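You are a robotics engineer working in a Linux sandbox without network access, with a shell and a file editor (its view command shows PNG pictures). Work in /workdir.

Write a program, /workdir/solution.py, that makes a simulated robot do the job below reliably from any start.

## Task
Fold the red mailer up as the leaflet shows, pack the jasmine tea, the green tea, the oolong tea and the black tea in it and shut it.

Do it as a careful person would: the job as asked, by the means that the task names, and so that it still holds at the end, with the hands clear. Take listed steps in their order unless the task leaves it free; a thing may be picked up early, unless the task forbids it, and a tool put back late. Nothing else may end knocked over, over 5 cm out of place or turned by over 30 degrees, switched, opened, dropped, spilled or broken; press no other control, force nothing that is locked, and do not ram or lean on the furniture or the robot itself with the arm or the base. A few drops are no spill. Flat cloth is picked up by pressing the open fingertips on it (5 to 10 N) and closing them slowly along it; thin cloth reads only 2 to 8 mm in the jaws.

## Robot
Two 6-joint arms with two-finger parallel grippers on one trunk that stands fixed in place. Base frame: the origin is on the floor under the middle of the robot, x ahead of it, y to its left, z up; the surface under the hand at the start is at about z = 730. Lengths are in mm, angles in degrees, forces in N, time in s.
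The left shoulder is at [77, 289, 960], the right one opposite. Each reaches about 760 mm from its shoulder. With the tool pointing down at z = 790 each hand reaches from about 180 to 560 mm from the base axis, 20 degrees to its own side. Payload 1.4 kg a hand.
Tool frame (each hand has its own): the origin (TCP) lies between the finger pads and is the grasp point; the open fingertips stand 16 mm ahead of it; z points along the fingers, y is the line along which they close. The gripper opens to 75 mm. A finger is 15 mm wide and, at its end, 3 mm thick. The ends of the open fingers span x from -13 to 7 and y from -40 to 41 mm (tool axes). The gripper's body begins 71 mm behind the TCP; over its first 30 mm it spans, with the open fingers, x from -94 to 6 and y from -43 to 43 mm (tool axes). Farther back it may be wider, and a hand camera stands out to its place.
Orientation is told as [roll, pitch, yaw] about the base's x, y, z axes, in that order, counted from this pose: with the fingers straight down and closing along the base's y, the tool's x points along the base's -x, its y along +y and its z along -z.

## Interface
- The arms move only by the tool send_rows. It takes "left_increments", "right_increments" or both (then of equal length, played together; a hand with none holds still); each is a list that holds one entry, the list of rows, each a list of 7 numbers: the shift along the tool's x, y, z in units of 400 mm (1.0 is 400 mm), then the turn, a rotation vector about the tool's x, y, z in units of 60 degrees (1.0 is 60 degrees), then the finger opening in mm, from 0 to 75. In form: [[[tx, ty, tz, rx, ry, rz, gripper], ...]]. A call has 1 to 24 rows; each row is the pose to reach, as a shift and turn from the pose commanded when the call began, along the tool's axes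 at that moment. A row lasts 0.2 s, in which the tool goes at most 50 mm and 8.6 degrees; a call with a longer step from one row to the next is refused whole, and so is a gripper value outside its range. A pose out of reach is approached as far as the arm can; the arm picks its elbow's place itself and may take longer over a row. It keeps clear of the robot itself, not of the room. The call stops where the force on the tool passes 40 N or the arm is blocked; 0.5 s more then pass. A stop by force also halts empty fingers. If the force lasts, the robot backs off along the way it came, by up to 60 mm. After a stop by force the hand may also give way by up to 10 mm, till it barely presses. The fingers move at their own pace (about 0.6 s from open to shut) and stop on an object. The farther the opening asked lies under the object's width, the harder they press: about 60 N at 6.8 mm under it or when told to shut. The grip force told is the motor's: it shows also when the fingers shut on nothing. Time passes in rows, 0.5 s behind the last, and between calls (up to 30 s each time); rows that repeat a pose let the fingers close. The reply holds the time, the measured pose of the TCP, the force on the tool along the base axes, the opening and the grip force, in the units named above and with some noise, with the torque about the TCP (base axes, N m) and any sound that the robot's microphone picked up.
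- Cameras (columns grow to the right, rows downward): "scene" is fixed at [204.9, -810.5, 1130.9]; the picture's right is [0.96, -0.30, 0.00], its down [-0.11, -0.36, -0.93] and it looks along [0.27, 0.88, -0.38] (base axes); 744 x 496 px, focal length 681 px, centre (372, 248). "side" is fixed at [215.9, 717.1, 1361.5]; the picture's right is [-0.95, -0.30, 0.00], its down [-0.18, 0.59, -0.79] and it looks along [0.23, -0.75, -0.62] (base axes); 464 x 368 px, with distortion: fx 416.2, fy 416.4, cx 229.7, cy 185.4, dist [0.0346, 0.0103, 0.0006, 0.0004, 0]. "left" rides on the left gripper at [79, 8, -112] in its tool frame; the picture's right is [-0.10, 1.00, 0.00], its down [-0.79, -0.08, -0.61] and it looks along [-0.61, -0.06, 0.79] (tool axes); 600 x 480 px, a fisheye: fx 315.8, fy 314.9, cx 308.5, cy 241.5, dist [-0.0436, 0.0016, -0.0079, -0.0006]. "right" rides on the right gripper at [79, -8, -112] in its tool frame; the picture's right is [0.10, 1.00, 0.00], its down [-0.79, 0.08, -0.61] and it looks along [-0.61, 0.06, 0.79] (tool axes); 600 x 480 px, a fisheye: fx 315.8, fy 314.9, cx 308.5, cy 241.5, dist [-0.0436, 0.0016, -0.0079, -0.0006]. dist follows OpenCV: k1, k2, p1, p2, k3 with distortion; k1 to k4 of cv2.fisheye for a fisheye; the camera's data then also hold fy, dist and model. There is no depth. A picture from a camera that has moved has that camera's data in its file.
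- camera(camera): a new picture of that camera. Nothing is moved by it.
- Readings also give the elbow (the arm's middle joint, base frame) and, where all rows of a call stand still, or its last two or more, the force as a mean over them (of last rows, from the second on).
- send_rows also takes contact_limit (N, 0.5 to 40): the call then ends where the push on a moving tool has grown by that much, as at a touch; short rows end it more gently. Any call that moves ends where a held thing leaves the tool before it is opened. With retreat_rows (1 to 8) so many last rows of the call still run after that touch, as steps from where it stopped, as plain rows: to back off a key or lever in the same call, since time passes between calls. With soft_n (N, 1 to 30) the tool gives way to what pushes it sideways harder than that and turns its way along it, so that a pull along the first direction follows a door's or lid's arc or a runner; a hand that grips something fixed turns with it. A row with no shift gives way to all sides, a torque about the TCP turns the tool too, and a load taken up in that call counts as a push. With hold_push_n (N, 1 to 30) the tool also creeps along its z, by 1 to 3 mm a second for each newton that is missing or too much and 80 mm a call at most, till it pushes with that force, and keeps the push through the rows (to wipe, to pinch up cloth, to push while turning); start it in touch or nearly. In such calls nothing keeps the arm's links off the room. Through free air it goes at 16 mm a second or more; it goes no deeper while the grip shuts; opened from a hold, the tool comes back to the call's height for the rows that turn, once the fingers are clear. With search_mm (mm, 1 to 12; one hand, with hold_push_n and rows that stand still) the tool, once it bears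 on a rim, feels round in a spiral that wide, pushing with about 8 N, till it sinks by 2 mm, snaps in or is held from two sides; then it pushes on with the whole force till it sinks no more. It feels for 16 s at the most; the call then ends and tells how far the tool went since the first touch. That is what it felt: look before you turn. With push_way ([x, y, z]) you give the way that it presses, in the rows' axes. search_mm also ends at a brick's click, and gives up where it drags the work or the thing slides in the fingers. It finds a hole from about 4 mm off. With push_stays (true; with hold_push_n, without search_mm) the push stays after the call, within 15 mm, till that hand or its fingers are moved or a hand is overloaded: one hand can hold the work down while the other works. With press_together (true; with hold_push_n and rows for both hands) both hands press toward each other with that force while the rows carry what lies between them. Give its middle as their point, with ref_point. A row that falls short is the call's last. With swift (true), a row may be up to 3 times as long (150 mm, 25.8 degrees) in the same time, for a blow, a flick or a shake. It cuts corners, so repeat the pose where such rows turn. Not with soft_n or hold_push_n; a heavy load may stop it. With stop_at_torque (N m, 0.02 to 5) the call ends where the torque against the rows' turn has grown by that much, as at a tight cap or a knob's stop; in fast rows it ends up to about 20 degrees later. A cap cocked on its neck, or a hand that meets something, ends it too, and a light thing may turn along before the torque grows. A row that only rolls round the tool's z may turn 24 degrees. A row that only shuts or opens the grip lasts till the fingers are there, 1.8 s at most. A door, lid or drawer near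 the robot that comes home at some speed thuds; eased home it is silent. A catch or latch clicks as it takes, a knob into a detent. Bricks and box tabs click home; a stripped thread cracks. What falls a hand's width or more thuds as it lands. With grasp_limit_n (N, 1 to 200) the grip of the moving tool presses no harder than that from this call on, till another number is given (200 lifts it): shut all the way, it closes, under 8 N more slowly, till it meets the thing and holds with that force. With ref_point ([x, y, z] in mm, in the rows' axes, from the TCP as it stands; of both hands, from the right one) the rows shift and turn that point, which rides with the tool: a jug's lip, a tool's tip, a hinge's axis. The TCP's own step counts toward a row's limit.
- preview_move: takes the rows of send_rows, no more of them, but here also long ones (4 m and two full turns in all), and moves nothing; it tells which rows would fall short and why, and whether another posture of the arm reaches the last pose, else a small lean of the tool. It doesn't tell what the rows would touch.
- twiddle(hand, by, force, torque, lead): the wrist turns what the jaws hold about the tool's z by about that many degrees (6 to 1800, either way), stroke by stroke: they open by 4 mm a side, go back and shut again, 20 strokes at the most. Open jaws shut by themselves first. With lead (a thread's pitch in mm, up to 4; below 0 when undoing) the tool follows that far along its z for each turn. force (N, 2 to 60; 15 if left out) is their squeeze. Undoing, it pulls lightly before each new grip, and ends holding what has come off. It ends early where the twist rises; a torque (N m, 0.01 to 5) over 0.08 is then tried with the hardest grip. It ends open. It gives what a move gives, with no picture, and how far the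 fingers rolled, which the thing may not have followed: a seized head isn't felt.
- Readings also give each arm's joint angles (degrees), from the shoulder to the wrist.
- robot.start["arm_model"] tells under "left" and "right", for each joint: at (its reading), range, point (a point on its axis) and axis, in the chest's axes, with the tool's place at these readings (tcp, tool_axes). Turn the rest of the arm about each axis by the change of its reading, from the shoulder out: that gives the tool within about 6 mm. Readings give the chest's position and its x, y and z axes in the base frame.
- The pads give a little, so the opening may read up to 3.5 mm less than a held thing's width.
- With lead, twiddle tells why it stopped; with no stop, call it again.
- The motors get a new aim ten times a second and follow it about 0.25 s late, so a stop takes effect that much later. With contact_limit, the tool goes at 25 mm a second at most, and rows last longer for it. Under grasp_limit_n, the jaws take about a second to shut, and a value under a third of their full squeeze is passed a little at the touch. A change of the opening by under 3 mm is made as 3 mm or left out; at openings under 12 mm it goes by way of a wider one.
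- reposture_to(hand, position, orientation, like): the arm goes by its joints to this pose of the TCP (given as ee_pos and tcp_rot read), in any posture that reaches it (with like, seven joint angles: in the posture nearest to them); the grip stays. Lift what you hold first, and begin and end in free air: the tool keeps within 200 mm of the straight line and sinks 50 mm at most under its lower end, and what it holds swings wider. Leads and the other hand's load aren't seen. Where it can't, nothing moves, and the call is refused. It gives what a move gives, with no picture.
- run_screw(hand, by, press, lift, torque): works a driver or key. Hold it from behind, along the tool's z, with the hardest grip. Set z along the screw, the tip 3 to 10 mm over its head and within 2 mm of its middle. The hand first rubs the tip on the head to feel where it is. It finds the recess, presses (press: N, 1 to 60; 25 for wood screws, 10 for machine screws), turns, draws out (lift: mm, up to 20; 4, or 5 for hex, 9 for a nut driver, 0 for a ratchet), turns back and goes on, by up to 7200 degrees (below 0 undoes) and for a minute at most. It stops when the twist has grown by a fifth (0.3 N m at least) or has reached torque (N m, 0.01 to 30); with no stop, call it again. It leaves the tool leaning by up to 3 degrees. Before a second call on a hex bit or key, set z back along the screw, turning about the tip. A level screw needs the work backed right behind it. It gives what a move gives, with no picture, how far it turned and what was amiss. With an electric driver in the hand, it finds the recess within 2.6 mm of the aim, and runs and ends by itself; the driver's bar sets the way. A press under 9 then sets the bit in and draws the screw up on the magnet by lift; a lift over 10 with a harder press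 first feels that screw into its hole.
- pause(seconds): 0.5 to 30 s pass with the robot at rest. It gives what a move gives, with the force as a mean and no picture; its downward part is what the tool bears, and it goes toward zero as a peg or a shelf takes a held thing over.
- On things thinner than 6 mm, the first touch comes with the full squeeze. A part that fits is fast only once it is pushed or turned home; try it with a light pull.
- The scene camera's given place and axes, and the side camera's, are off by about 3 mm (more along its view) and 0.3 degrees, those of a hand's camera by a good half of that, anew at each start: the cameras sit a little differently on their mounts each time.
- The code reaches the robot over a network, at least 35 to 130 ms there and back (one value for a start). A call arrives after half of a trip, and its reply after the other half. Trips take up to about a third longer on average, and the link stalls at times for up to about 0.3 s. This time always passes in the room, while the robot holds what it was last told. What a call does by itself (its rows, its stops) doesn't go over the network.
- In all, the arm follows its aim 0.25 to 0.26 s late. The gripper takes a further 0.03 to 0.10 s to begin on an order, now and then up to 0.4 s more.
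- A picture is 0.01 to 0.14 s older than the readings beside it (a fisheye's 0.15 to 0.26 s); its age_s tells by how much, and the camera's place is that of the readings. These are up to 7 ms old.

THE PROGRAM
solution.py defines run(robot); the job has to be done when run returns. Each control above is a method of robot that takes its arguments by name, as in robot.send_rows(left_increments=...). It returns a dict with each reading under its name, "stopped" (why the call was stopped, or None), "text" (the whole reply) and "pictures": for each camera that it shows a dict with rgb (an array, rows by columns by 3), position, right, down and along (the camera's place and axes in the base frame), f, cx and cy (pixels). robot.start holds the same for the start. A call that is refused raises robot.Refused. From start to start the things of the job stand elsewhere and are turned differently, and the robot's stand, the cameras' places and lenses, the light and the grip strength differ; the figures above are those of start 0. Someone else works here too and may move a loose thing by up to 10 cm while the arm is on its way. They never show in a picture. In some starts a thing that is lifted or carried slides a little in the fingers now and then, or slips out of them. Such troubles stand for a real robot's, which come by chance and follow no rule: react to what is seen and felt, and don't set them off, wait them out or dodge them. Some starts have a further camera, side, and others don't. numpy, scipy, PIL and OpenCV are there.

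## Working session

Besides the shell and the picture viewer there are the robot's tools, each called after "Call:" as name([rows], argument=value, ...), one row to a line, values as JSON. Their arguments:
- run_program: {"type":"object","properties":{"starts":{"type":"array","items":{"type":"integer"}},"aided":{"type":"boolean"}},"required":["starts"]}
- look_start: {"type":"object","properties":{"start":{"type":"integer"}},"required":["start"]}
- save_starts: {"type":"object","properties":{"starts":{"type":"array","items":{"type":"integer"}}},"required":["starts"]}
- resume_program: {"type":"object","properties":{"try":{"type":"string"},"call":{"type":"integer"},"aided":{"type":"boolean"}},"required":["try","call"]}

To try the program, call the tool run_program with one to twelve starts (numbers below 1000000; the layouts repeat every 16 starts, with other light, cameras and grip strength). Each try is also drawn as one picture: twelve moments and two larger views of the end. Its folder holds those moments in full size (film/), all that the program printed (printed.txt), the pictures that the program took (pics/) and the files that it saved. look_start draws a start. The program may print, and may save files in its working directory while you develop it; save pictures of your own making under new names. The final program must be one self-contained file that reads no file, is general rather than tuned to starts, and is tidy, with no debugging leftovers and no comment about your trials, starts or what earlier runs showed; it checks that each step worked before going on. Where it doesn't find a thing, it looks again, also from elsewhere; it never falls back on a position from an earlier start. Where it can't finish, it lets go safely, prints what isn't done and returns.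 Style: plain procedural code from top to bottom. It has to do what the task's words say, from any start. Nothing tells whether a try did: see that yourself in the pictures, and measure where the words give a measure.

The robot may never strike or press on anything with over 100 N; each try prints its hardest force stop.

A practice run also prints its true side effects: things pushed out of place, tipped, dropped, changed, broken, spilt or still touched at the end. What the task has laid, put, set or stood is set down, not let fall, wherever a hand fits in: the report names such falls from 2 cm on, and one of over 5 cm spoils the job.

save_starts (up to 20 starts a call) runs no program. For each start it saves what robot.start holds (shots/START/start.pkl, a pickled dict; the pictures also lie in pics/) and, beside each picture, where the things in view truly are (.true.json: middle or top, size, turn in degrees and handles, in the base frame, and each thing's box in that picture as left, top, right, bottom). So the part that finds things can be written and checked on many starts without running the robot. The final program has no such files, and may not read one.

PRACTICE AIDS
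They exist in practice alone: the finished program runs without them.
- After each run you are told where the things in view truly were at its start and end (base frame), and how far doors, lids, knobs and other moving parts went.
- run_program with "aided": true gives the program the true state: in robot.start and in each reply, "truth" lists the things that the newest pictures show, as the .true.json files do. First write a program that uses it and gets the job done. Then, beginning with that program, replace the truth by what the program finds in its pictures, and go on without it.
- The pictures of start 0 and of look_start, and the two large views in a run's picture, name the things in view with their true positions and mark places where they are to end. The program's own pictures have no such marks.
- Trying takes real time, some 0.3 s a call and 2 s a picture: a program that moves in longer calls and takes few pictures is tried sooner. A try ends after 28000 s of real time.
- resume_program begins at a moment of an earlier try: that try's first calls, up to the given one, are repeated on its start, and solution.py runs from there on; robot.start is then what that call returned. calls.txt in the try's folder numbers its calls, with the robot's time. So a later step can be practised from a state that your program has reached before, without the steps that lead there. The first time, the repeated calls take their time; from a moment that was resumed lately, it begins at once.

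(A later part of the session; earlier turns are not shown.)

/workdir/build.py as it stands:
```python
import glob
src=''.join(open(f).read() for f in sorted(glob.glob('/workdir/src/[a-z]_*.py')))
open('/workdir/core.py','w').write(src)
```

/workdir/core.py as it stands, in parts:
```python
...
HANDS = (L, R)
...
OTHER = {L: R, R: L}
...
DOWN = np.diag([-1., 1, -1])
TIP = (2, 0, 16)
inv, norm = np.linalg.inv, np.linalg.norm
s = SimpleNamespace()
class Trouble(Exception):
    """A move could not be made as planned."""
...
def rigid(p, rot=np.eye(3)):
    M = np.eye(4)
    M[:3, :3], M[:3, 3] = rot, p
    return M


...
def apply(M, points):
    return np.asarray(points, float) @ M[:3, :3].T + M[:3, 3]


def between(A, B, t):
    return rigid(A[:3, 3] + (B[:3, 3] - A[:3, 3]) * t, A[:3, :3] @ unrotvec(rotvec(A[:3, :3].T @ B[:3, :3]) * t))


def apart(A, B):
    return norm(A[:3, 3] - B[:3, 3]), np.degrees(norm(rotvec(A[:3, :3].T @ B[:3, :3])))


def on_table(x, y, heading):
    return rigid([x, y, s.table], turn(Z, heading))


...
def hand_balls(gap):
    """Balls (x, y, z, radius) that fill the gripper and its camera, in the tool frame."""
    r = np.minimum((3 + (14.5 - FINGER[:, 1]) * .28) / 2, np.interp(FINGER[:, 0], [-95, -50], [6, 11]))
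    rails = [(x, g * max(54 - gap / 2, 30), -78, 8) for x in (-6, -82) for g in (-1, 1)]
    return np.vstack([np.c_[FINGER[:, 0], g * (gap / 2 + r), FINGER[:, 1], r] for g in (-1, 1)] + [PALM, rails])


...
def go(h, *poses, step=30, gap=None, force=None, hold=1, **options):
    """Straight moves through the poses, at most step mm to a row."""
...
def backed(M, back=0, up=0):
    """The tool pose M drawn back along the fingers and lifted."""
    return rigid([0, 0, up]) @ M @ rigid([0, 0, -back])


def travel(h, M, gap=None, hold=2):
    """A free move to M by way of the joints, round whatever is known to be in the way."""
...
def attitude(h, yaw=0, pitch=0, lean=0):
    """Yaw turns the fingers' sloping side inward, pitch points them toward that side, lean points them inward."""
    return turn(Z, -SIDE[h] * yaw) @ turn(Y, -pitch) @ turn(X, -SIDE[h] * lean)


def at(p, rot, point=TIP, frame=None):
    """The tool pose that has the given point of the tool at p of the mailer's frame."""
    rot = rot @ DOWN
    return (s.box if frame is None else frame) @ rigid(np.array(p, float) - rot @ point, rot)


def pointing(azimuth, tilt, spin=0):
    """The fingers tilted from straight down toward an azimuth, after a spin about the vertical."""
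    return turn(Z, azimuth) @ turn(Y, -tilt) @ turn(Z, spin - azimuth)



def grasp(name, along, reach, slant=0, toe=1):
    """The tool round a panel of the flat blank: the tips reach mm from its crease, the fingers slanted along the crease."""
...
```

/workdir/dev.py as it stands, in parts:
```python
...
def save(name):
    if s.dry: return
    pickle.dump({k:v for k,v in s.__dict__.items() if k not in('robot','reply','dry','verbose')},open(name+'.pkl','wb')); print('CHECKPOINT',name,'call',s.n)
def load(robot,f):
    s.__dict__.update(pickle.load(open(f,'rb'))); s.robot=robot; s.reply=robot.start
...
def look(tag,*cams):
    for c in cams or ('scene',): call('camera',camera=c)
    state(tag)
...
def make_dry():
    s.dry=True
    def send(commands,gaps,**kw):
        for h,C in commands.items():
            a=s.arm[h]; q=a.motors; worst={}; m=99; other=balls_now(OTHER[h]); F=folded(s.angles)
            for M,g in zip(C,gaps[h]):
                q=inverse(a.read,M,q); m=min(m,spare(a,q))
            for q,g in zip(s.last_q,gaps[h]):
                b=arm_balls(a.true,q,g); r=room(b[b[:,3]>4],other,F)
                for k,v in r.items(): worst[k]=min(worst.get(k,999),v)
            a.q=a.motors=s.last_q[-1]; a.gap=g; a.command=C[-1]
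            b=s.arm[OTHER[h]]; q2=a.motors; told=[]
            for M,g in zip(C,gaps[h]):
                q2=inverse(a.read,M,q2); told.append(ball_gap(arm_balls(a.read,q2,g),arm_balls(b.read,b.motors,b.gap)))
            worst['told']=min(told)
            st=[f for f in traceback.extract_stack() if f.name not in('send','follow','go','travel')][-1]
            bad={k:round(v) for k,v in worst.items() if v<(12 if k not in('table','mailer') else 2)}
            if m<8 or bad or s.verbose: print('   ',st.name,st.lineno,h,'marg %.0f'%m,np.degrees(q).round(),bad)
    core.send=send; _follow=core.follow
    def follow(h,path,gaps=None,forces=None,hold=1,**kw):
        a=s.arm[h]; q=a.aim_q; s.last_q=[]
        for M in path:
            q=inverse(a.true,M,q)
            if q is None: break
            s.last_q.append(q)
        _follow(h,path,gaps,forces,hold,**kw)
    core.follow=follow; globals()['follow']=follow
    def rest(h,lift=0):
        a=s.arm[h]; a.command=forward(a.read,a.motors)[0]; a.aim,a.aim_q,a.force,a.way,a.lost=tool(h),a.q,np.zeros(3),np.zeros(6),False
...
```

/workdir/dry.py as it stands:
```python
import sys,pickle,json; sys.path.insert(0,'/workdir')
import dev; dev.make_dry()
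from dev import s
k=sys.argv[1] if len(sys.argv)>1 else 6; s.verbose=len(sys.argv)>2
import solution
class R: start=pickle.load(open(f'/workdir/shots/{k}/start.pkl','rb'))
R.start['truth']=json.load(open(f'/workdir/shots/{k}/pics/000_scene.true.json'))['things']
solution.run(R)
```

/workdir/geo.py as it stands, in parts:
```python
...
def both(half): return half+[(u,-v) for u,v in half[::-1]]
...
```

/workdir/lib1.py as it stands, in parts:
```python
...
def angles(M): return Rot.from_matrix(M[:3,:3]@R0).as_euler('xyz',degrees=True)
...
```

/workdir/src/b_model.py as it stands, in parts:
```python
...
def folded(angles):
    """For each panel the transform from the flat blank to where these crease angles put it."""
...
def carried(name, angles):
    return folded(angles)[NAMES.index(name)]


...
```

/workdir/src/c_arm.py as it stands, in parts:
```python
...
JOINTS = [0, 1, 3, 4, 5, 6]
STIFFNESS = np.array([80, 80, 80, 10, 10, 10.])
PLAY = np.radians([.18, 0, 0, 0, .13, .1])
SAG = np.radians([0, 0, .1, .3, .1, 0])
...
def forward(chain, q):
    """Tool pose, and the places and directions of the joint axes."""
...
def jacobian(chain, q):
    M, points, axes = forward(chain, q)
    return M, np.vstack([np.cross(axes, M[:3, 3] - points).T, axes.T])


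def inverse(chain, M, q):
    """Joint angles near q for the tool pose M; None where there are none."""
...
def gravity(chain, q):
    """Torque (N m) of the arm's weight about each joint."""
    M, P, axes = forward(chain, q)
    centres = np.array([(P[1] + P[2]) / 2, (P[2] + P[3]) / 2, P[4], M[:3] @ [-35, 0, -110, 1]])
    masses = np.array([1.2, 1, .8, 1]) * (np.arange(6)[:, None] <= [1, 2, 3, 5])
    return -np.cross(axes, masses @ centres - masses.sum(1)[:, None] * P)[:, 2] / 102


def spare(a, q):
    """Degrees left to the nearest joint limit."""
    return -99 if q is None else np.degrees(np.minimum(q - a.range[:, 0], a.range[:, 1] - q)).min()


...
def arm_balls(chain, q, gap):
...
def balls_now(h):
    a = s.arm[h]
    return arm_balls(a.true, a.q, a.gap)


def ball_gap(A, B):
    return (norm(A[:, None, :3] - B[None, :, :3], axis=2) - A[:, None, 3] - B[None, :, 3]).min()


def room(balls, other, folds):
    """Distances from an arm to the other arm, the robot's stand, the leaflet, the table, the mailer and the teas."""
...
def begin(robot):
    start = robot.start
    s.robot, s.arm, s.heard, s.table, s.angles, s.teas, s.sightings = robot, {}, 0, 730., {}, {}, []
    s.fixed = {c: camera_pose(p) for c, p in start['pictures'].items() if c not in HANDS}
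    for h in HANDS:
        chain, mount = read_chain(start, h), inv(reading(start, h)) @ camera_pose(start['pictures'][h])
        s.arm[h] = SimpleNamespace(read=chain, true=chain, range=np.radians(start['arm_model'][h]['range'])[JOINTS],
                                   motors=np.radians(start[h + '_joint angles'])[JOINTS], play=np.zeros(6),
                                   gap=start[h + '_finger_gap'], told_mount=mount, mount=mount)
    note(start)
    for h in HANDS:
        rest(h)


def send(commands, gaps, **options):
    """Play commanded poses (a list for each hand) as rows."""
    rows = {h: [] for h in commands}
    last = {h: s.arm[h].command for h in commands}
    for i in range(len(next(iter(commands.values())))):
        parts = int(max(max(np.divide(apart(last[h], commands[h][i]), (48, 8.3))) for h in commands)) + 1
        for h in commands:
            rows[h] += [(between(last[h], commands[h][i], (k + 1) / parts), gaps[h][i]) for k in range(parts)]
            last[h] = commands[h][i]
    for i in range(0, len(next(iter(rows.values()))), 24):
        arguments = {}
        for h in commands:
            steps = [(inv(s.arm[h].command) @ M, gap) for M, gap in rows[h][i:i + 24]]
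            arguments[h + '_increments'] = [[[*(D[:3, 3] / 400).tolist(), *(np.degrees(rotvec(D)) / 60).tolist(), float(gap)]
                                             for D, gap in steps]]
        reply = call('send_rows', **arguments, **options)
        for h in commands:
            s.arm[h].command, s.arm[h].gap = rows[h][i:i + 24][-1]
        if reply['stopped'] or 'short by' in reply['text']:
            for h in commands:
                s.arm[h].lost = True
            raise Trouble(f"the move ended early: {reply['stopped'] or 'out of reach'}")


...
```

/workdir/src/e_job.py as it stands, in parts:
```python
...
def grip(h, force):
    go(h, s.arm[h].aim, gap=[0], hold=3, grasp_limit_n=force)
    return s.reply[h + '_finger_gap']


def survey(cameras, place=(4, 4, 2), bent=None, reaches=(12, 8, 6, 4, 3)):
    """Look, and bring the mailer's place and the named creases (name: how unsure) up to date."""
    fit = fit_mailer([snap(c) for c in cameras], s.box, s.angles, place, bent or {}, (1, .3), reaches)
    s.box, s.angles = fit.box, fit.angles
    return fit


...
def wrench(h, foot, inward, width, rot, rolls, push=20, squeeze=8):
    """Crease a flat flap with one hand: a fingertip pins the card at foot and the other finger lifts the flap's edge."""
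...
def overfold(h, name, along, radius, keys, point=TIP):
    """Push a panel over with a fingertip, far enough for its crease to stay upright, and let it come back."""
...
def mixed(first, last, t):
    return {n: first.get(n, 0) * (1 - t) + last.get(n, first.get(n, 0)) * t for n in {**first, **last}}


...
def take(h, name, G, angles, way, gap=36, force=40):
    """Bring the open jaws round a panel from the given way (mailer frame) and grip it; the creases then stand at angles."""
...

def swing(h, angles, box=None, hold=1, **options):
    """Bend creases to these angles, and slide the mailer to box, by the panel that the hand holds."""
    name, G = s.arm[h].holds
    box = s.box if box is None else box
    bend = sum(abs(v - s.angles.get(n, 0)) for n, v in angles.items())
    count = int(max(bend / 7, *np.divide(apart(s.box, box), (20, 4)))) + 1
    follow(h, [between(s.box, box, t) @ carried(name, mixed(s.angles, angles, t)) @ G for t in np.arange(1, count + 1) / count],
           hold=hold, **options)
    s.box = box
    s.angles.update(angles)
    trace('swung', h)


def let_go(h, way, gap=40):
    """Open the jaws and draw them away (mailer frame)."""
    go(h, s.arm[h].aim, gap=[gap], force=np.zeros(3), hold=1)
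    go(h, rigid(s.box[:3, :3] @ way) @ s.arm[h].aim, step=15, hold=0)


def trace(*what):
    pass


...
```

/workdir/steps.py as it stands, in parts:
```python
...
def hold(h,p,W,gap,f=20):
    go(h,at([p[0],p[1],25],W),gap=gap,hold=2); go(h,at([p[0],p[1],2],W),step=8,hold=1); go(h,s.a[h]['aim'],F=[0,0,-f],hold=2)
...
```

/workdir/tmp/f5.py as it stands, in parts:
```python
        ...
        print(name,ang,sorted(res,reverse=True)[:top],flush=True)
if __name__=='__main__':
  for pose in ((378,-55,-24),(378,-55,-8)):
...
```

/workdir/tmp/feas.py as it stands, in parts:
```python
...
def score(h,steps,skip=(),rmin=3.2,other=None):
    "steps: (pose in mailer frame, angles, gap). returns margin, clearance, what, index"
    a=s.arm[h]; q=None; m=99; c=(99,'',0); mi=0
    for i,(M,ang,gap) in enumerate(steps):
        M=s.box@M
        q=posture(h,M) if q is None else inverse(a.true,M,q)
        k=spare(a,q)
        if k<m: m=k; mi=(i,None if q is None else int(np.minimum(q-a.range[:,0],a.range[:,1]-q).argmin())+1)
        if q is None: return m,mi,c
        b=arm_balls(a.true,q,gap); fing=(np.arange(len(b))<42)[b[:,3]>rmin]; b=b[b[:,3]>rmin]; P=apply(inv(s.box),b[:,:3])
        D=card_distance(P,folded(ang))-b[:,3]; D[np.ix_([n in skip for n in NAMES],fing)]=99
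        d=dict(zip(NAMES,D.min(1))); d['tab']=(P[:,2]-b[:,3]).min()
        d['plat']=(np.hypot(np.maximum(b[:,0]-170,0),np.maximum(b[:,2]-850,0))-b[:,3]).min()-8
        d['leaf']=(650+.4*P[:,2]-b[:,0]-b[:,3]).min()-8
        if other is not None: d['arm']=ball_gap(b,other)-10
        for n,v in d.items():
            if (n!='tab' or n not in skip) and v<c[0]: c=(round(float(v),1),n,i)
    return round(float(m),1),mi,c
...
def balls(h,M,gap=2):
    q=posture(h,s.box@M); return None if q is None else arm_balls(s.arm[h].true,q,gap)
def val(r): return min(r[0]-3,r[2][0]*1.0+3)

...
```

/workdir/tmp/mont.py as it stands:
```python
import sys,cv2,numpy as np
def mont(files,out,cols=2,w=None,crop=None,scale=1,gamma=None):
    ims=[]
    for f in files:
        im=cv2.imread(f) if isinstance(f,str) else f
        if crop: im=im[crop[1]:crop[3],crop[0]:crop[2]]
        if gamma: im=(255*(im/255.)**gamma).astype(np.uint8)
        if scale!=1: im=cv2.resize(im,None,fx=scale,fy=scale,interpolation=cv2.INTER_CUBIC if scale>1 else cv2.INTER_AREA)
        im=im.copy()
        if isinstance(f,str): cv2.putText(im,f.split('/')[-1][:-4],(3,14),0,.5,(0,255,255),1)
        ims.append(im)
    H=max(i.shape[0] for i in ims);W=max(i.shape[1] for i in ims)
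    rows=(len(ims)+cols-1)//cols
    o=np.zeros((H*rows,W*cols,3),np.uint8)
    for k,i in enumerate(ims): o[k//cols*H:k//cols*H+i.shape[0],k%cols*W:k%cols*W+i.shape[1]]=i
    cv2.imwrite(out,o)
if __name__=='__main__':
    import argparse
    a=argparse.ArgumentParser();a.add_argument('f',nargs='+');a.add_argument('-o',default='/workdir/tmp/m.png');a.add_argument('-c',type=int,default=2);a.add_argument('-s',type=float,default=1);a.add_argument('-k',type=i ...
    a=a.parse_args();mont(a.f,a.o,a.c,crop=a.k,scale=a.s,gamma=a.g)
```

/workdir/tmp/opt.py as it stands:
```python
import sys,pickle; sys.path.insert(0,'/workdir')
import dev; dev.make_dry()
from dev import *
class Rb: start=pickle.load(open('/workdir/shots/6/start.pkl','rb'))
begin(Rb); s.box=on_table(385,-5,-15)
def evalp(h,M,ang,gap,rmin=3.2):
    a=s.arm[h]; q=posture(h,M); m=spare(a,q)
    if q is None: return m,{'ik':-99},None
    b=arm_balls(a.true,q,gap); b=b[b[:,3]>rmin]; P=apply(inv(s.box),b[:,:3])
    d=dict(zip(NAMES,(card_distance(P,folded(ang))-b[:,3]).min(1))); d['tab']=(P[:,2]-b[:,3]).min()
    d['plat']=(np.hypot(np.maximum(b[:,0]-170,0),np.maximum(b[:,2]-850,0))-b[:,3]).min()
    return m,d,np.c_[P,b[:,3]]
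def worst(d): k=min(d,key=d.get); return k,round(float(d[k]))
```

```bash
cd /workdir && python - <<'E'
t=open('src/e_job.py').read()
t=t.replace('''def let_go(''','''def regrip(h, G, force):
    """Loosen the jaws, turn them on the panel to the grasp G and grip again."""
    name = s.arm[h].holds[0]
    go(h, s.arm[h].aim, gap=[12], hold=0)
    B = s.box @ carried(name, s.angles) @ G
    shift = rigid(TIP)
    follow(h, [between(s.arm[h].aim @ shift, B @ shift, t) @ inv(shift) for t in np.arange(1, 9) / 8])
    grip(h, force)
    s.arm[h].holds = name, G


def let_go(''')
open('src/e_job.py','w').write(t)
E
python build.py
cat > solution.py <<'E'
import sys; sys.path.insert(0,'/workdir')
from dev import *
@guarded
def run(robot):
    load(robot,'/workdir/runs/054_start6/c5.pkl')
    A=attitude(R,90,20,-25); point=(2,np.sign((A@DOWN)[0,1])*-18,16)
    travel(R,at([-130,-40,25],A,point),36)
    go(R,at([-120,-40,9],A,point),step=10)
    overfold(R,'front',-40,45,[(11,A),(90,A),(163,attitude(R,90,20,-8)),(105,A)],point)
    go(R,backed(s.arm[R].aim,40,30),force=np.zeros(3))
    survey(('scene',R),bent={'front':10})
    swing(L,{},on_table(372,-45,-18))
    survey(('scene',R))
    save('c6')
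    wrench(R,(180,-75),Y,57,attitude(R,0,32),(42,42))
    s.angles['right wing']=27
    go(R,at([175,-130,60],attitude(R,0,32,20)))
    swing(L,{},on_table(400,10,-20))
    survey(('scene',R),bent={'right wing':10})
    take(R,'right wing',grasp('right wing',182,25,-15),{'right wing':48},(0,-36,0))
    save('c7')
    swing(R,{'back':30,'right wing':30}); swing(R,{'back':70,'right wing':8})
    regrip(R,grasp('right wing',187,22,-58),50)
    swing(R,{'back':110,'right wing':3});swing(R,{'back':142,'right wing':0})
    look('top')
    swing(R,{'back':78,'right wing':10})
    let_go(R,(10,-50,40),30)
    s.angles.update({'back':70,'right wing':20})
    survey(('scene',R),bent={'back':10,'lid':5,'right wing':10})
    save('c8')
E
python dry.py 6
```

```text
    run 7 right marg 27 [ 61.  15. 147.  -9. 106. -22.] {'stand': 3}
    run 8 right marg 28 [ 59.  20. 147. -14. 105. -24.] {'stand': 8}
    overfold 838 right marg 31 [ 35.  31. 119.  12.  81. -46.] {'mailer': -1}
    swing 875 left marg 47 [ 10.  40. 116.   1.  53.   7.] {'mailer': -6}
    take 860 right marg 24 [ 3. 80. 38. 64. 47. 17.] {'mailer': -2}
    swing 875 right marg 37 [ 2. 45. 98.  7. 41. 12.] {'mailer': -4}
    swing 875 right marg 29 [  4.  28. 132. -34.  32.  -9.] {'mailer': -3}
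    grip 766 right marg 33 [ 14.  39.  80.  55.  57. -40.] {'mailer': -1}
top
```

```bash
cd /workdir && sed -i "s|^    A=attitude(R,90,20,-25);|    swing(L,{},on_table(402,-35,-10)); survey(('scene',R))\n    A=attitude(R,90,20,-25);|" solution.py && python dry.py 6 | grep -v "{'mailer"
```

```text
top
```

Call:
resume_program(try="054_start6", call=120, aided=true)

```text
start 6: the program ran to its end; ended at 244 s after 36 calls; force stops 0; side effects: present left inner is still touched; picture: runs/055_start6/film.png
truly, at the start (base frame, mm): red mailer middle [377.0, -31.0, 731.0], turned -88.0 degrees; jasmine tea middle [469.0, 258.0, 740.0], turned -90.0 degrees; red mailer inside top [381.0, -31.0, 732.0], turned -88.0 degrees; green tea middle [577.0, -320.0, 740.0], turned -141.0 degrees; oolong tea middle [625.0, 261.0, 740.0], turned 128.0 degrees; black tea middle [279.0, -320.0, 740.0], turned -158.0 degrees; red mailer right outer wall middle [381.0, -153.0, 731.0], turned to -0.0 degrees (shut 90.0, open 0.0); red mailer right wall top middle [382.0, -185.0, 731.0], turned to 0.0 degrees (shut 90.0, open 0.0); red mailer right front ear middle [296.0, -148.0, 731.0], turned to -0.0 degrees (shut 90.0, open 0.0); red mailer right inner wall middle [383.0, -216.0, 731.0], turned to 0.0 degrees (shut 90.0, open 0.0); red mailer left front ear middle [289.0, 80.0, 731.0], turned to -0.0 degrees (shut 90.0, open 0.0); red mailer right back ear middle [464.0, -142.0, 731.0], turned to 0.0 degrees (shut 90.0, open 0.0); red mailer front wall middle [291.0, -34.0, 731.0], turned to 0.0 degrees (shut 90.0, open 0.0); red mailer left outer wall middle [373.0, 90.0, 731.0], turned to -0.0 degrees (shut 90.0, open 0.0); red mailer left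 wall top middle [371.0, 122.0, 731.0], turned to 0.0 degrees (shut 90.0, open 0.0); red mailer back wall middle [462.0, -28.0, 731.0], turned to -0.0 degrees (shut 90.0, open 0.0)
truly, at the end (base frame, mm): red mailer middle [399.0, 7.0, 732.0], turned -110.0 degrees; jasmine tea middle [469.0, 258.0, 740.0], turned -90.0 degrees; red mailer inside top [403.0, 6.0, 733.0], turned -110.0 degrees; green tea middle [577.0, -320.0, 740.0], turned -141.0 degrees; oolong tea middle [625.0, 261.0, 740.0], turned 128.0 degrees; black tea middle [279.0, -320.0, 740.0], turned -158.0 degrees; red mailer left inner wall middle [458.0, 172.0, 754.0], turned to 51.8 degrees (shut 90.0, open 0.0); red mailer left wall top middle [451.0, 152.0, 732.0], turned to -0.6 degrees (shut 90.0, open 0.0); red mailer right lid wing middle [526.0, -145.0, 742.0], turned to 30.8 degrees (shut 90.0, open 0.0); red mailer left outer wall middle [440.0, 122.0, 732.0], turned to 0.0 degrees (shut 90.0, open 0.0); red mailer left front ear middle [370.0, 139.0, 755.0], turned to -1.3 degrees (shut 90.0, open 0.0); red mailer right back ear middle [440.0, -128.0, 732.0], turned to 0.6 degrees (shut 90.0, open 0.0); red mailer left back ear middle [517.0, 87.0, 732.0], turned to 0.2 degrees (shut 90.0, open 0.0); red mailer lid middle [559.0, -50.0, 731.0], turned to 0.4 degrees (shut 90.0, open 0.0); red mailer tuck flap middle [635.0, -77.0, 732.0], turned to 0.9 degrees (shut 90.0, open 0.0); red mailer back wall middle [480.0, -21.0, 732.0], turned to -0.7 degrees (shut 90.0, open 0.0)
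truly, parts that move: red mailer right outer wall turns from 90 (shut) to 0 (open) degrees: -0 at the start, -0.1 to 5.2 on the way, 0.5 at the end; red mailer right wall top turns from 90 (shut) to 0 (open) degrees: 0 at the start, -0.8 to 9.9 on the way, 0.5 at the end; red mailer right front ear turns from 90 (shut) to 0 (open) degrees: -0 at the start, -0 to 0.1 on the way, 0.1 at the end; red mailer right inner wall turns from 90 (shut) to 0 (open) degrees: 0 at the start, 0 to 120.7 on the way, 58 at the end; red mailer left front ear turns from 90 (shut) to 0 (open) degrees: -0 at the start, -1.3 to 0.2 on the way, -1.3 at the end; red mailer right back ear turns from 90 (shut) to 0 (open) degrees: 0 at the start, 0 to 0.6 on the way, 0.6 at the end; red mailer front wall turns from 90 (shut) to 0 (open) degrees: 0 at the start, 0 to 86.2 on the way, 70.9 at the end; red mailer left outer wall turns from 90 (shut) to 0 (open) degrees: -0 at the start, -1 to 2.1 on the way, 0 at the end
swung l [  0.4 171.1  23.6] g 1.7 35.1 F [-5.0, -0.8, 2.2]  T 401 -38 -10  ri=58 front=25 li=52
survey [405.2 -37. ] -9.9 q 0.96 n 203 {}  T 400 -38 -10  ri=58 front=25 li=52
over r [-32.  -47.5   6.5] g 35.3 1.3 F [-7.4, -1.1, 1.5]  T 424 -32 -7 1 ri=58 front=86 lo=1 li=51
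survey [405.7 -34.1] -9.7 q 0.05 n 16 {'front': '86+-10'}  T 414 -23 -8 21 ri=58 front=58 lt=1 li=70
swung l [ 10.2 183.5  24.3] g 2.0 35.5 F [-3.0, 1.1, 2.5]  T 400 -34 -13 20 ri=58 front=71 lo=2 lt=2 li=69
survey [373.5 -43. ] -17.1 q 0.05 n 14 {}  T 400 -34 -13 20 ri=58 front=71 lo=2 lt=2 li=69
CHECKPOINT c6 call 133
open r [172.5 -77.5  -2.3] g 69.7 0.1 F [-5.0, 1.1, 24.3]  T 378 -48 -17 1 ri~58 lfe=-1 front~71 back=-2 lid=2 li=52
top r [173.9 -83.2  -1.1] g 45.6 11.3 F [-3.3, -3.5, 21.0]  T 378 -48 -17 1 ri~58 lfe=-1 front~71 back=-2 rw=46 lid=2 li=53
open r [177.9 -77.2  -3.5] g 71.4 0.1 F [-2.8, 0.4, 23.5]  T 376 -48 -18 1 ri~58 lfe=-1 front~71 back=-2 rw=16 lid=2 li=52
top r [181.3 -84.1  -0.9] g 44.2 14.0 F [-3.9, -5.4, 21.3]  T 375 -49 -18 1 ri~58 lfe=-1 front~71 back=-2 rw=64 lid=1 li=52
swung l [  1.  172.4  23.9] g 1.7 30.3 F [-6.6, -1.8, 3.0]  T 401 7 -19  ri=58 lfe=-1 front~71 back~-2 rw=31 li=52
survey [405.5   8.4] -19.0 q 0.97 n 301 {'right wing': '31+-1'}  T 400 7 -19  ri=58 lfe=-1 front~71 back~-2 rw=31 li=52
ERR the right hand cannot reach that far [('run', 21), ('take', 860), ('go', 433), ('follow', 409)]
end T 399 7 -20  ri~58 lfe=-1 front~71 rw=31 li=52
```

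```bash
cd /workdir && ls runs/055_start6/pics runs/055_start6/film | tr '\n' ' '; python tmp/mont.py $(ls runs/055_start6/pics/*_right.png | tail -n 5 | head -3) $(ls runs/055_start6/pics/*_scene.png | tail -n 4 | head -1) -c 2 -s .8
```

```text
runs/055_start6/film: 00_95s.png 01_109s.png 02_122s.png 03_137s.png 04_152s.png 05_170s.png 06_179s.png 07_196s.png 08_206s.png 09_219s.png 10_239s.png 11_244s.png  runs/055_start6/pics: 152_right.json 152_right.png 154_scene.json 154_scene.png 155_right.json 155_right.png 162_scene.json 162_scene.png 163_right.json 163_right.png 165_scene.json 165_scene.png 166_right.json 166_right.png 186_scene.json 186_scene.png 187_right.json 187_right.png 189_left.json 189_left.png 190_right.json 190_right.png 191_scene.json 191_scene.png 
```

View /workdir/tmp/m.png

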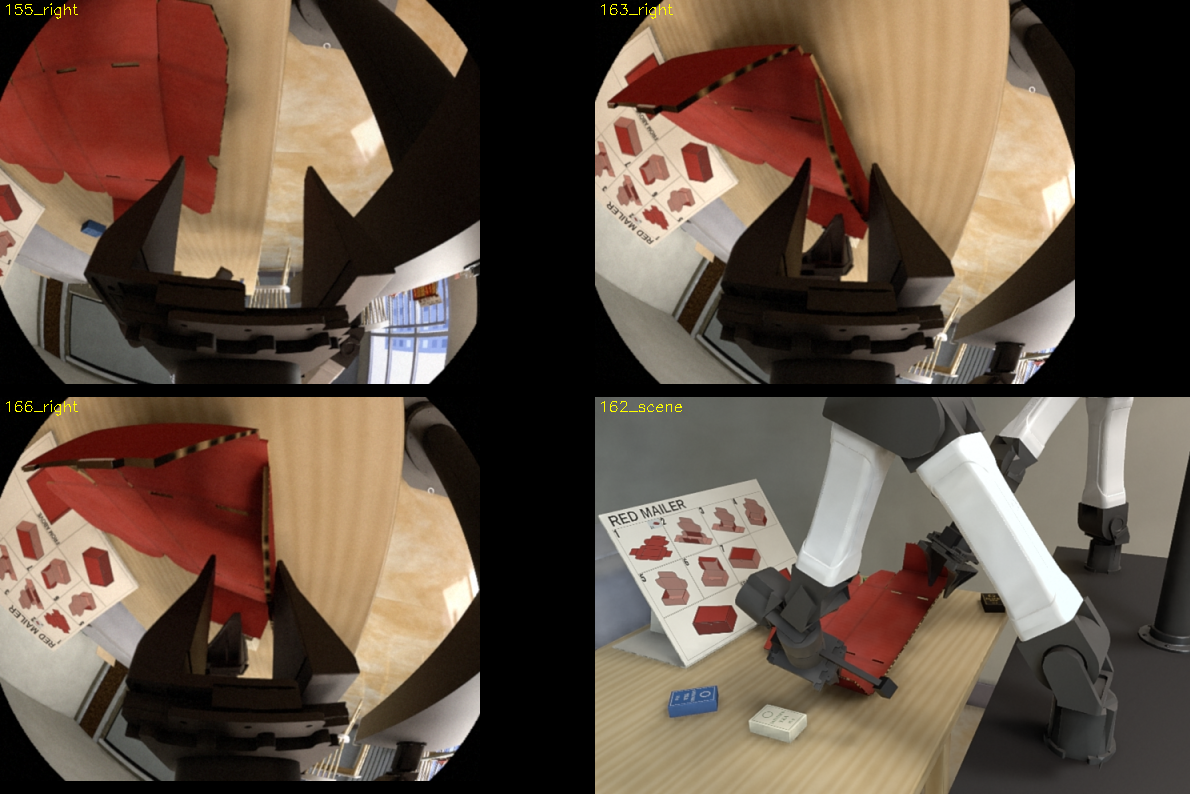

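```bash
cd /workdir
python - <<'E'
t=open('src/c_arm.py').read()
a=t.index('def follow('); b=t.index('def go(')
t=t[:a]+'''def plan(h, path, gaps=None, forces=None, hold=1, lever=(0, 0, 0)):
    """Commands that lead the tool through true poses: they run ahead by the joints' friction and by the push wanted."""
    a = s.arm[h]
    count = len(path)

    def per_row(value, now):
        value = np.array(now if value is None else value, float)
        if value.ndim == np.ndim(now):
            value = np.linspace(now, value, count + 1)[1:]
        return list(value) + [value[-1]] * (count + hold - len(value))

    q, rows = a.aim_q, []
    since, way = q if a.force.any() else a.q, a.way
    for i, (M, gap, force) in enumerate(zip(list(path) + [path[-1]] * hold, per_row(gaps, a.gap), per_row(forces, a.force))):
        q = inverse(a.true, M, q)
        if q is None:
            raise Trouble(f'the {h} hand cannot reach that far')
        moving = np.abs(q - since) > np.radians(.12)
        way = np.where(moving, np.sign(q - since), way * (.6 if i < count else 1))
        since = np.where(moving, q, since)
        load = gravity(a.true, q)
        friction = np.radians([.4, .35, .3, .9, .95, 1] + np.abs(load) * [0, .1, .11, .25, 1, 0])
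        wrench = np.r_[force, np.cross(M[:3, :3] @ lever, force)]
        told = q - SAG * load + way * (friction + PLAY) + jacobian(a.true, q)[1].T @ wrench / 1000 / STIFFNESS
        if spare(a, told) < 1.2:
            raise Trouble(f'the {h} arm is at a joint limit')
        rows.append(SimpleNamespace(aim=M, q=q, told=told, gap=gap, force=force, way=way))
    return rows


def play(plans, **options):
    """Run the plans of one hand or of both."""
    for i in range(len(next(iter(plans.values())))):
        true, told = [], []
        for h, a in s.arm.items():
            row = plans[h][i] if h in plans else SimpleNamespace(q=a.q, told=a.motors, gap=a.gap)
            true.append(arm_balls(a.true, row.q, row.gap))
            told.append(arm_balls(a.read, row.told, row.gap))
        if min(ball_gap(*true), ball_gap(*told) + 15) < 3:
            raise Trouble('the hands would meet')
    send(plans, **options)
    for h, rows in plans.items():
        a, end = s.arm[h], rows[-1]
        a.aim, a.aim_q, a.force, a.way = end.aim, end.q, end.force, end.way


def follow(h, path, gaps=None, forces=None, hold=1, lever=(0, 0, 0), **options):
    play({h: plan(h, path, gaps, forces, hold, lever)}, **options)


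'''+t[b:]
t=t.replace('''def send(commands, gaps, **options):
    """Play commanded poses (a list for each hand) as rows."""
''','''def send(plans, **options):
    """Turn planned joint angles into rows and send them."""
    commands = {h: [forward(s.arm[h].read, row.told)[0] for row in plans[h]] for h in plans}
''').replace("gaps[h][i]) for k in range(parts)]","plans[h][i].gap) for k in range(parts)]")
t=t.replace("range=np.radians(start['arm_model'][h]['range'])[JOINTS],","range=np.radians(start['arm_model'][h]['range'])[JOINTS],")
open('src/c_arm.py','w').write(t)

t=open('src/e_job.py').read()
a=t.index('def swing('); b=t.index('def regrip(')
t=t[:a]+'''def swing(hands, angles, box=None, hold=1, down=0):
    """Bend creases to these angles, and slide the mailer to box, by the panels that the hands hold."""
    box = s.box if box is None else box
    bend = sum(abs(v - s.angles.get(n, 0)) for n, v in angles.items())
    count = int(max(bend / 7, *np.divide(apart(s.box, box), (20, 4)))) + 1
    plans = {}
    for h in hands:
        name, G = s.arm[h].holds
        path = [between(s.box, box, t) @ carried(name, mixed(s.angles, angles, t)) @ G for t in np.arange(1, count + 1) / count]
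        plans[h] = plan(h, path, forces=[-Z * down], hold=hold)
    play(plans)
    s.box = box
    s.angles.update(angles)
    trace('swung', h)


def anchor(h, force=9):
    """Press the side that the hand holds down on the table."""
    go(h, s.arm[h].aim, force=-Z * force, lever=(2, 0, 42), hold=2)


'''+t[b:]
open('src/e_job.py','w').write(t)

t=open('dev.py').read()
a=t.index("    def send(commands"); b=t.index("    def rest(h")
t=t[:a]+'''    def send(plans,**kw):
        for h,rows in plans.items():
            a=s.arm[h]; worst={}; m=99; other=balls_now(OTHER[h]); F=folded(s.angles); j3=999
            for r in rows:
                m=min(m,spare(a,r.told)); j3=min(j3,np.degrees(r.q[2]))
                b=arm_balls(a.true,r.q,r.gap)
                for k,v in room(b[b[:,3]>4],other,F).items(): worst[k]=min(worst.get(k,999),v)
            a.q=a.motors=r.q; a.gap=r.gap
            st=[f for f in traceback.extract_stack() if f.name not in('send','follow','go','travel','play')][-2:]
            bad={k:round(v) for k,v in worst.items() if v<{'table':2,'mailer':-7}.get(k,12)}
            if m<8 or j3<48 or bad or s.verbose: print('   ',*[f'{f.name}:{f.lineno}' for f in st],h,'marg %.0f'%m,np.degrees(r.q).round(),bad)
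    core.send=send
'''+t[b:]
open('dev.py','w').write(t)
t=open('tmp/feas.py').read()
t=t.replace("        k=spare(a,q)\n","        k=spare(a,q)\n        if q is not None: k=min(k,np.degrees(q[2])-35)\n")
open('tmp/feas.py','w').write(t)
E
python build.py
cat > solution.py <<'E'
import sys; sys.path.insert(0,'/workdir')
from dev import *
@guarded
def run(robot):
    load(robot,'/workdir/runs/054_start6/c5.pkl')
    swing([L],{},on_table(402,-35,-10)); anchor(L); survey(('scene',R))
    A=attitude(R,90,20,-25); point=(2,np.sign((A@DOWN)[0,1])*-18,16)
    travel(R,at([-130,-40,25],A,point),36)
    go(R,at([-120,-40,9],A,point),step=10)
    overfold(R,'front',-40,45,[(11,A),(90,A),(163,attitude(R,90,20,-8)),(105,A)],point)
    go(R,backed(s.arm[R].aim,40,30),force=np.zeros(3))
    survey(('scene',R),bent={'front':10})
    swing([L],{},on_table(372,-45,-18)); anchor(L)
    survey(('scene',R))
    save('c6')
    wrench(R,(180,-75),Y,57,attitude(R,0,32),(42,42))
    s.angles['right wing']=27
    go(R,at([175,-130,60],attitude(R,0,32,20)))
    survey(('scene',R),bent={'right wing':10})
    take(R,'right wing',grasp('right wing',182,25,-15),{'right wing':48},(0,-36,0))
    save('c7')
    swing([R],{'back':30,'right wing':30}); swing([R],{'back':70,'right wing':8})
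    swing(HANDS,{},on_table(402,12,-20)); anchor(L)
    regrip(R,grasp('right wing',187,22,-58),50)
    swing([R],{'back':110,'right wing':3});swing([R],{'back':142,'right wing':0})
    look('top')
    swing([R],{'back':78,'right wing':10})
    let_go(R,(10,-50,40),30)
    s.angles.update({'back':70,'right wing':20})
    survey(('scene',R),bent={'back':10,'lid':5,'right wing':10})
    save('c8')
E
python dry.py 6
```

```text
    run:20 take:874 right marg 12 [-7. 73. 49. 71. 48.  1.] {}
    run:20 take:875 right marg 19 [-3. 76. 46. 67. 48.  7.] {'green tea': 5}
    run:20 take:877 right marg 22 [-3. 76. 46. 67. 48.  7.] {'green tea': 8}
    run:20 take:878 right marg 22 [-3. 76. 46. 67. 48.  7.] {'green tea': 6}
top
```

Call:
resume_program(try="054_start6", call=120, aided=true)

```text
start 6: the program ran to its end; ended at 274 s after 52 calls; force stops 0; side effects: present left inner is still touched; picture: runs/056_start6/film.png
truly, at the start (base frame, mm): red mailer middle [377.0, -31.0, 731.0], turned -88.0 degrees; jasmine tea middle [469.0, 258.0, 740.0], turned -90.0 degrees; red mailer inside top [381.0, -31.0, 732.0], turned -88.0 degrees; green tea middle [577.0, -320.0, 740.0], turned -141.0 degrees; oolong tea middle [625.0, 261.0, 740.0], turned 128.0 degrees; black tea middle [279.0, -320.0, 740.0], turned -158.0 degrees; red mailer right outer wall middle [381.0, -153.0, 731.0], turned to -0.0 degrees (shut 90.0, open 0.0); red mailer right wall top middle [382.0, -185.0, 731.0], turned to 0.0 degrees (shut 90.0, open 0.0); red mailer right front ear middle [296.0, -148.0, 731.0], turned to -0.0 degrees (shut 90.0, open 0.0); red mailer right inner wall middle [383.0, -216.0, 731.0], turned to 0.0 degrees (shut 90.0, open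 0.0); red mailer left front ear middle [289.0, 80.0, 731.0], turned to -0.0 degrees (shut 90.0, open 0.0); red mailer right back ear middle [464.0, -142.0, 731.0], turned to 0.0 degrees (shut 90.0, open 0.0); red mailer front wall middle [291.0, -34.0, 731.0], turned to 0.0 degrees (shut 90.0, open 0.0); red mailer left outer wall middle [373.0, 90.0, 731.0], turned to -0.0 degrees (shut 90.0, open 0.0); red mailer left wall top middle [371.0, 122.0, 731.0], turned to 0.0 degrees (shut 90.0, open 0.0); red mailer back wall middle [462.0, -28.0, 731.0], turned to -0.0 degrees (shut 90.0, open 0.0)
truly, at the end (base frame, mm): red mailer middle [395.0, 13.0, 731.0], turned -112.0 degrees; jasmine tea middle [469.0, 258.0, 740.0], turned -90.0 degrees; red mailer inside top [399.0, 11.0, 733.0], turned -112.0 degrees; green tea middle [577.0, -320.0, 740.0], turned -141.0 degrees; oolong tea middle [625.0, 261.0, 740.0], turned 128.0 degrees; black tea middle [279.0, -320.0, 740.0], turned -158.0 degrees; red mailer left inner wall middle [460.0, 175.0, 754.0], turned to 51.9 degrees (shut 90.0, open 0.0); red mailer left wall top middle [452.0, 156.0, 731.0], turned to -1.1 degrees (shut 90.0, open 0.0); red mailer left outer wall middle [440.0, 126.0, 731.0], turned to 0.0 degrees (shut 90.0, open 0.0); red mailer left front ear middle [377.0, 143.0, 758.0], turned to -0.9 degrees (shut 90.0, open 0.0); red mailer right lid wing middle [446.0, -118.0, 839.0], turned to 15.3 degrees (shut 90.0, open 0.0); red mailer left back ear middle [500.0, 94.0, 757.0], turned to -0.4 degrees (shut 90.0, open 0.0); red mailer left lid wing middle [527.0, 73.0, 837.0], turned to 0.6 degrees (shut 90.0, open 0.0); red mailer tuck flap middle [517.0, -35.0, 911.0], turned to 0.3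 degrees (shut 90.0, open 0.0); red mailer right back ear middle [416.0, -118.0, 757.0], turned to -1.3 degrees (shut 90.0, open 0.0); red mailer lid middle [489.0, -24.0, 836.0], turned to 1.1 degrees (shut 90.0, open 0.0)
truly, parts that move: red mailer right outer wall turns from 90 (shut) to 0 (open) degrees: -0 at the start, -0.9 to 0.7 on the way, -0.9 at the end; red mailer right wall top turns from 90 (shut) to 0 (open) degrees: 0 at the start, 0 to 0.9 on the way, 0.7 at the end; red mailer right front ear turns from 90 (shut) to 0 (open) degrees: -0 at the start, -4.5 to 0.1 on the way, -1 at the end; red mailer right inner wall turns from 90 (shut) to 0 (open) degrees: 0 at the start, 0 to 58.3 on the way, 58.2 at the end; red mailer left front ear turns from 90 (shut) to 0 (open) degrees: -0 at the start, -4.5 to 0.2 on the way, -0.9 at the end; red mailer right back ear turns from 90 (shut) to 0 (open) degrees: 0 at the start, -1.3 to 0.2 on the way, -1.3 at the end; red mailer front wall turns from 90 (shut) to 0 (open) degrees: 0 at the start, 0 to 141.2 on the way, 72.9 at the end; red mailer left outer wall turns from 90 (shut) to 0 (open) degrees: -0 at the start, -2.6 to 2.1 on the way, 0 at the end
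swung l [  0.4 171.3  23.7] g 1.7 35.2 F [-5.2, -1.7, 2.5]  T 401 -38 -10  ri=58 front=25 li=52
survey [404.9 -36.4] -10.0 q 0.97 n 203 {}  T 400 -38 -10  ri=58 front=25 li=52
over r [-19.1 -41.7  24.3] g 35.3 0.6 F [-7.5, -3.4, 12.2]  T 407 -38 -8  rfe=-4 ri~58 lfe=-4 front=141 li=52
survey [407.5 -36.4] -8.5 q 0.96 n 349 {'front': '81+-0'}  T 407 -38 -8  ri=58 front=73 lt=-1 li=52
swung l [  1.5 173.   24.1] g 1.7 35.2 F [-5.0, 1.6, 2.5]  T 375 -48 -17 1 ri=58 front=73 li=52
survey [371.9 -46.3] -17.5 q 0.90 n 273 {}  T 376 -48 -17  ri=58 front=73 lt=-1 li=52
CHECKPOINT c6 call 135
open r [172.4 -77.7  -2.5] g 70.0 0.2 F [-5.1, 0.7, 25.2]  T 376 -48 -16  ri~58 front~73 lt=-1 li=52
top r [174.1 -76.1  -1.3] g 46.2 7.5 F [-3.4, -4.4, 22.3]  T 376 -48 -16  ri~58 front~73 lt=-1 rw=45 li=53
open r [178.9 -75.8  -3.3] g 72.0 0.1 F [-0.5, 2.2, 22.4]  T 375 -47 -17  ri~58 front~73 lt=-1 rw=14 li=53
top r [182.4 -74.6  -1.8] g 45.1 5.2 F [-3.4, -4.1, 22.2]  T 375 -47 -17  ri~58 front~73 lt=-1 rw=61 li=53
survey [377.8 -46.6] -16.4 q 0.97 n 277 {'right wing': '25+-1'}  T 375 -47 -17  ri=58 front~73 lt=-1 rw=25 li=53
take r [181.6 -98.6  20. ] g 35.3 0.6 F [-10.8, -0.3, 2.9]  T 374 -47 -17  ri~58 front~73 lt=-1 rw=30 li=53
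took r [182.4 -97.9  21.1] g 1.7 34.3 F [-0.5, -0.4, -0.1]  T 374 -47 -17 1 ri~58 front~73 rw=46 li=53
CHECKPOINT c7 call 157
swung r [ 155.7 -105.    69.7] g 1.7 34.7 F [7.0, -1.2, -2.5]  T 366 -46 -19 3 ri~58 front~73 back=15 rw=27 lid=14 li=55
swung r [  95.9 -107.1  117.2] g 1.7 34.7 F [6.0, -1.3, -2.3]  T 365 -46 -19 1 ri=58 front~73 lo=-2 back~15 rw=7 lid=12 li=54
swung r [  99.2 -108.3  117.3] g 1.7 35.0 F [0.8, -2.9, 2.2]  T 394 10 -22 1 ri=58 front~73 back~15 rw=9 lid=9 li=51
swung r [  15.1 -109.1  125.2] g 1.7 49.9 F [5.6, 0.2, 1.2]  T 398 11 -20 5 ri=58 front~73 lo=2 back~15 rw=6 lid~9 li=53
swung r [ -42.  -113.    81.9] g 1.7 50.0 F [0.9, -1.0, 4.0]  T 393 14 -22 3 ri=58 front~73 lo=2 back~15 rw=1 lid~9 li=51 lbe=-3
top T 393 14 -22 3 ri=58 front~73 lo=2 back~15 rw=1 lid~9 li=51 lbe=-3
swung r [  75.8 -112.8  123.2] g 1.7 49.6 F [-8.3, -1.3, -0.6]  T 396 13 -22 3 ri=58 rbe=-1 front~73 lo=2 back~15 rw=9 lid=4 li=53
survey [396.9  12.3] -21.9 q 0.81 n 359 {'back': '64+-1', 'lid': '4+-1', 'right wing': '17+-3'}  T 395 13 -22  ri~58 rbe=-1 front~73 lt=-1 back~15 rw=15 lid=1 li=52
CHECKPOINT c8 call 172
```

```bash
cd /workdir
cd tmp && cat > f8.py <<'E'
from feas import *
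I=np.eye(4)
def one(h,name,along,r,ang,rot,b,o,gap=0,point=TIP,lim=-.02):
    _,p,d,_=PANELS[name]; spot=np.array([*p,-1.])+np.array([*d,0])*r+np.abs([d[1],d[0],0])*along
    A={**b,name:ang}; C=carried(name,A)
    if (rot@DOWN)[:,2]@C[:3,2]<lim: return (-99,0,(-99,'side',0))
    return score(h,[(at(apply(C,spot),rot,point,I),A,gap)],(name,),other=o,rmin=4)
def lead(name,ang,rot,b,along,r):
    "how far finger balls within the panel outline stand ahead of the tip"
    _,p,d,_=PANELS[name]; spot=np.array([*p,-1.])+np.array([*d,0])*r+np.abs([d[1],d[0],0])*along
    A={**b,name:ang}; C=carried(name,A); M=inv(C)@at(apply(C,spot),rot,TIP,I); B=hand_balls(0); P=apply(M,B[:,:3])
    i=np.clip(P[:,:2]+450.5,0,899).astype(int); ins=FAR[NAMES.index(name)][i[:,0],i[:,1]]<B[:,3]
    return (P[ins,2]+B[ins,3]).max() if ins.any() else 0
def chain(h,name,along,r,angs,b,o,cands,cap=22):
    rots=[pointing(*c) for c in cands]; V=[]
    for ang in angs:
        v=[]
        for rot in rots:
            k=val(one(h,name,along,r,ang,rot,b,o)); 
            if k>-5: k=min(k,cap+.1*(k-cap))-1.5*max(0,lead(name,ang,rot,b,along,r)-2)
            v.append(k)
        V.append(v)
    V=np.array(V); Rr=np.array(rots); D=np.degrees(np.arccos(np.clip((np.einsum('aij,bij->ab',Rr,Rr)-1)/2,-1,1)))
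    cost=np.exp(-(V-cap)/6)
    acc=cost[0]; back=[]
    for c in cost[1:]:
        T=acc[:,None]+(D/45)**2; back.append(T.argmin(0)); acc=T.min(0)+c
    k=[acc.argmin()]
    for bk in back[::-1]: k.append(bk[k[-1]])
    k=k[::-1]
    return [(a,cands[i],round(V[j,i])) for j,(a,i) in enumerate(zip(angs,k))]
cands=[(az,ti,sp) for ti in (0,15,30,45) for az in (range(-180,180,30) if ti else (0,)) for sp in range(-120,151,30)]
if __name__=='__main__':
  base={'left inner':52,'right inner':58,'front':73,'back':65,'right wing':15}
  GL=carried('left inner',base)@grasp('left inner',0,27,25,1)
  for pose in ((395,0,-20),(385,-50,-5)):
    s.box=on_table(*pose); o=balls(L,GL); print(pose)
    print(chain(R,'right front ear',-90,32,(-15,30,75,115,155),base,o,cands),flush=True)
    print(chain(R,'right back ear',90,32,(-15,30,75,115,155),{**base,'right front ear':80},o,cands),flush=True)
E
time python f8.py
```

```text
(395, 0, -20)
[(-15, (-30, 45, 90), 12), (30, (60, 30, 120), 18), (75, (90, 45, 120), 19), (115, (90, 45, 90), 23), (155, (120, 45, 90), 21)]
[(-15, (150, 45, -90), 6), (30, (90, 45, -30), 17), (75, (60, 45, -30), 17), (115, (30, 45, 0), 22), (155, (30, 45, 30), 22)]
(385, -50, -5)
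[(-15, (30, 30, 90), 11), (30, (90, 30, 120), 17), (75, (90, 45, 90), 20), (115, (90, 45, 90), 23), (155, (120, 45, 90), 21)]
[(-15, (-180, 30, -90), -13), (30, (90, 45, -30), 17), (75, (60, 30, -60), 19), (115, (30, 30, -60), 21), (155, (0, 30, -60), 22)]
real	0m8.343s
user	0m8.233s
sys	0m0.175s
```

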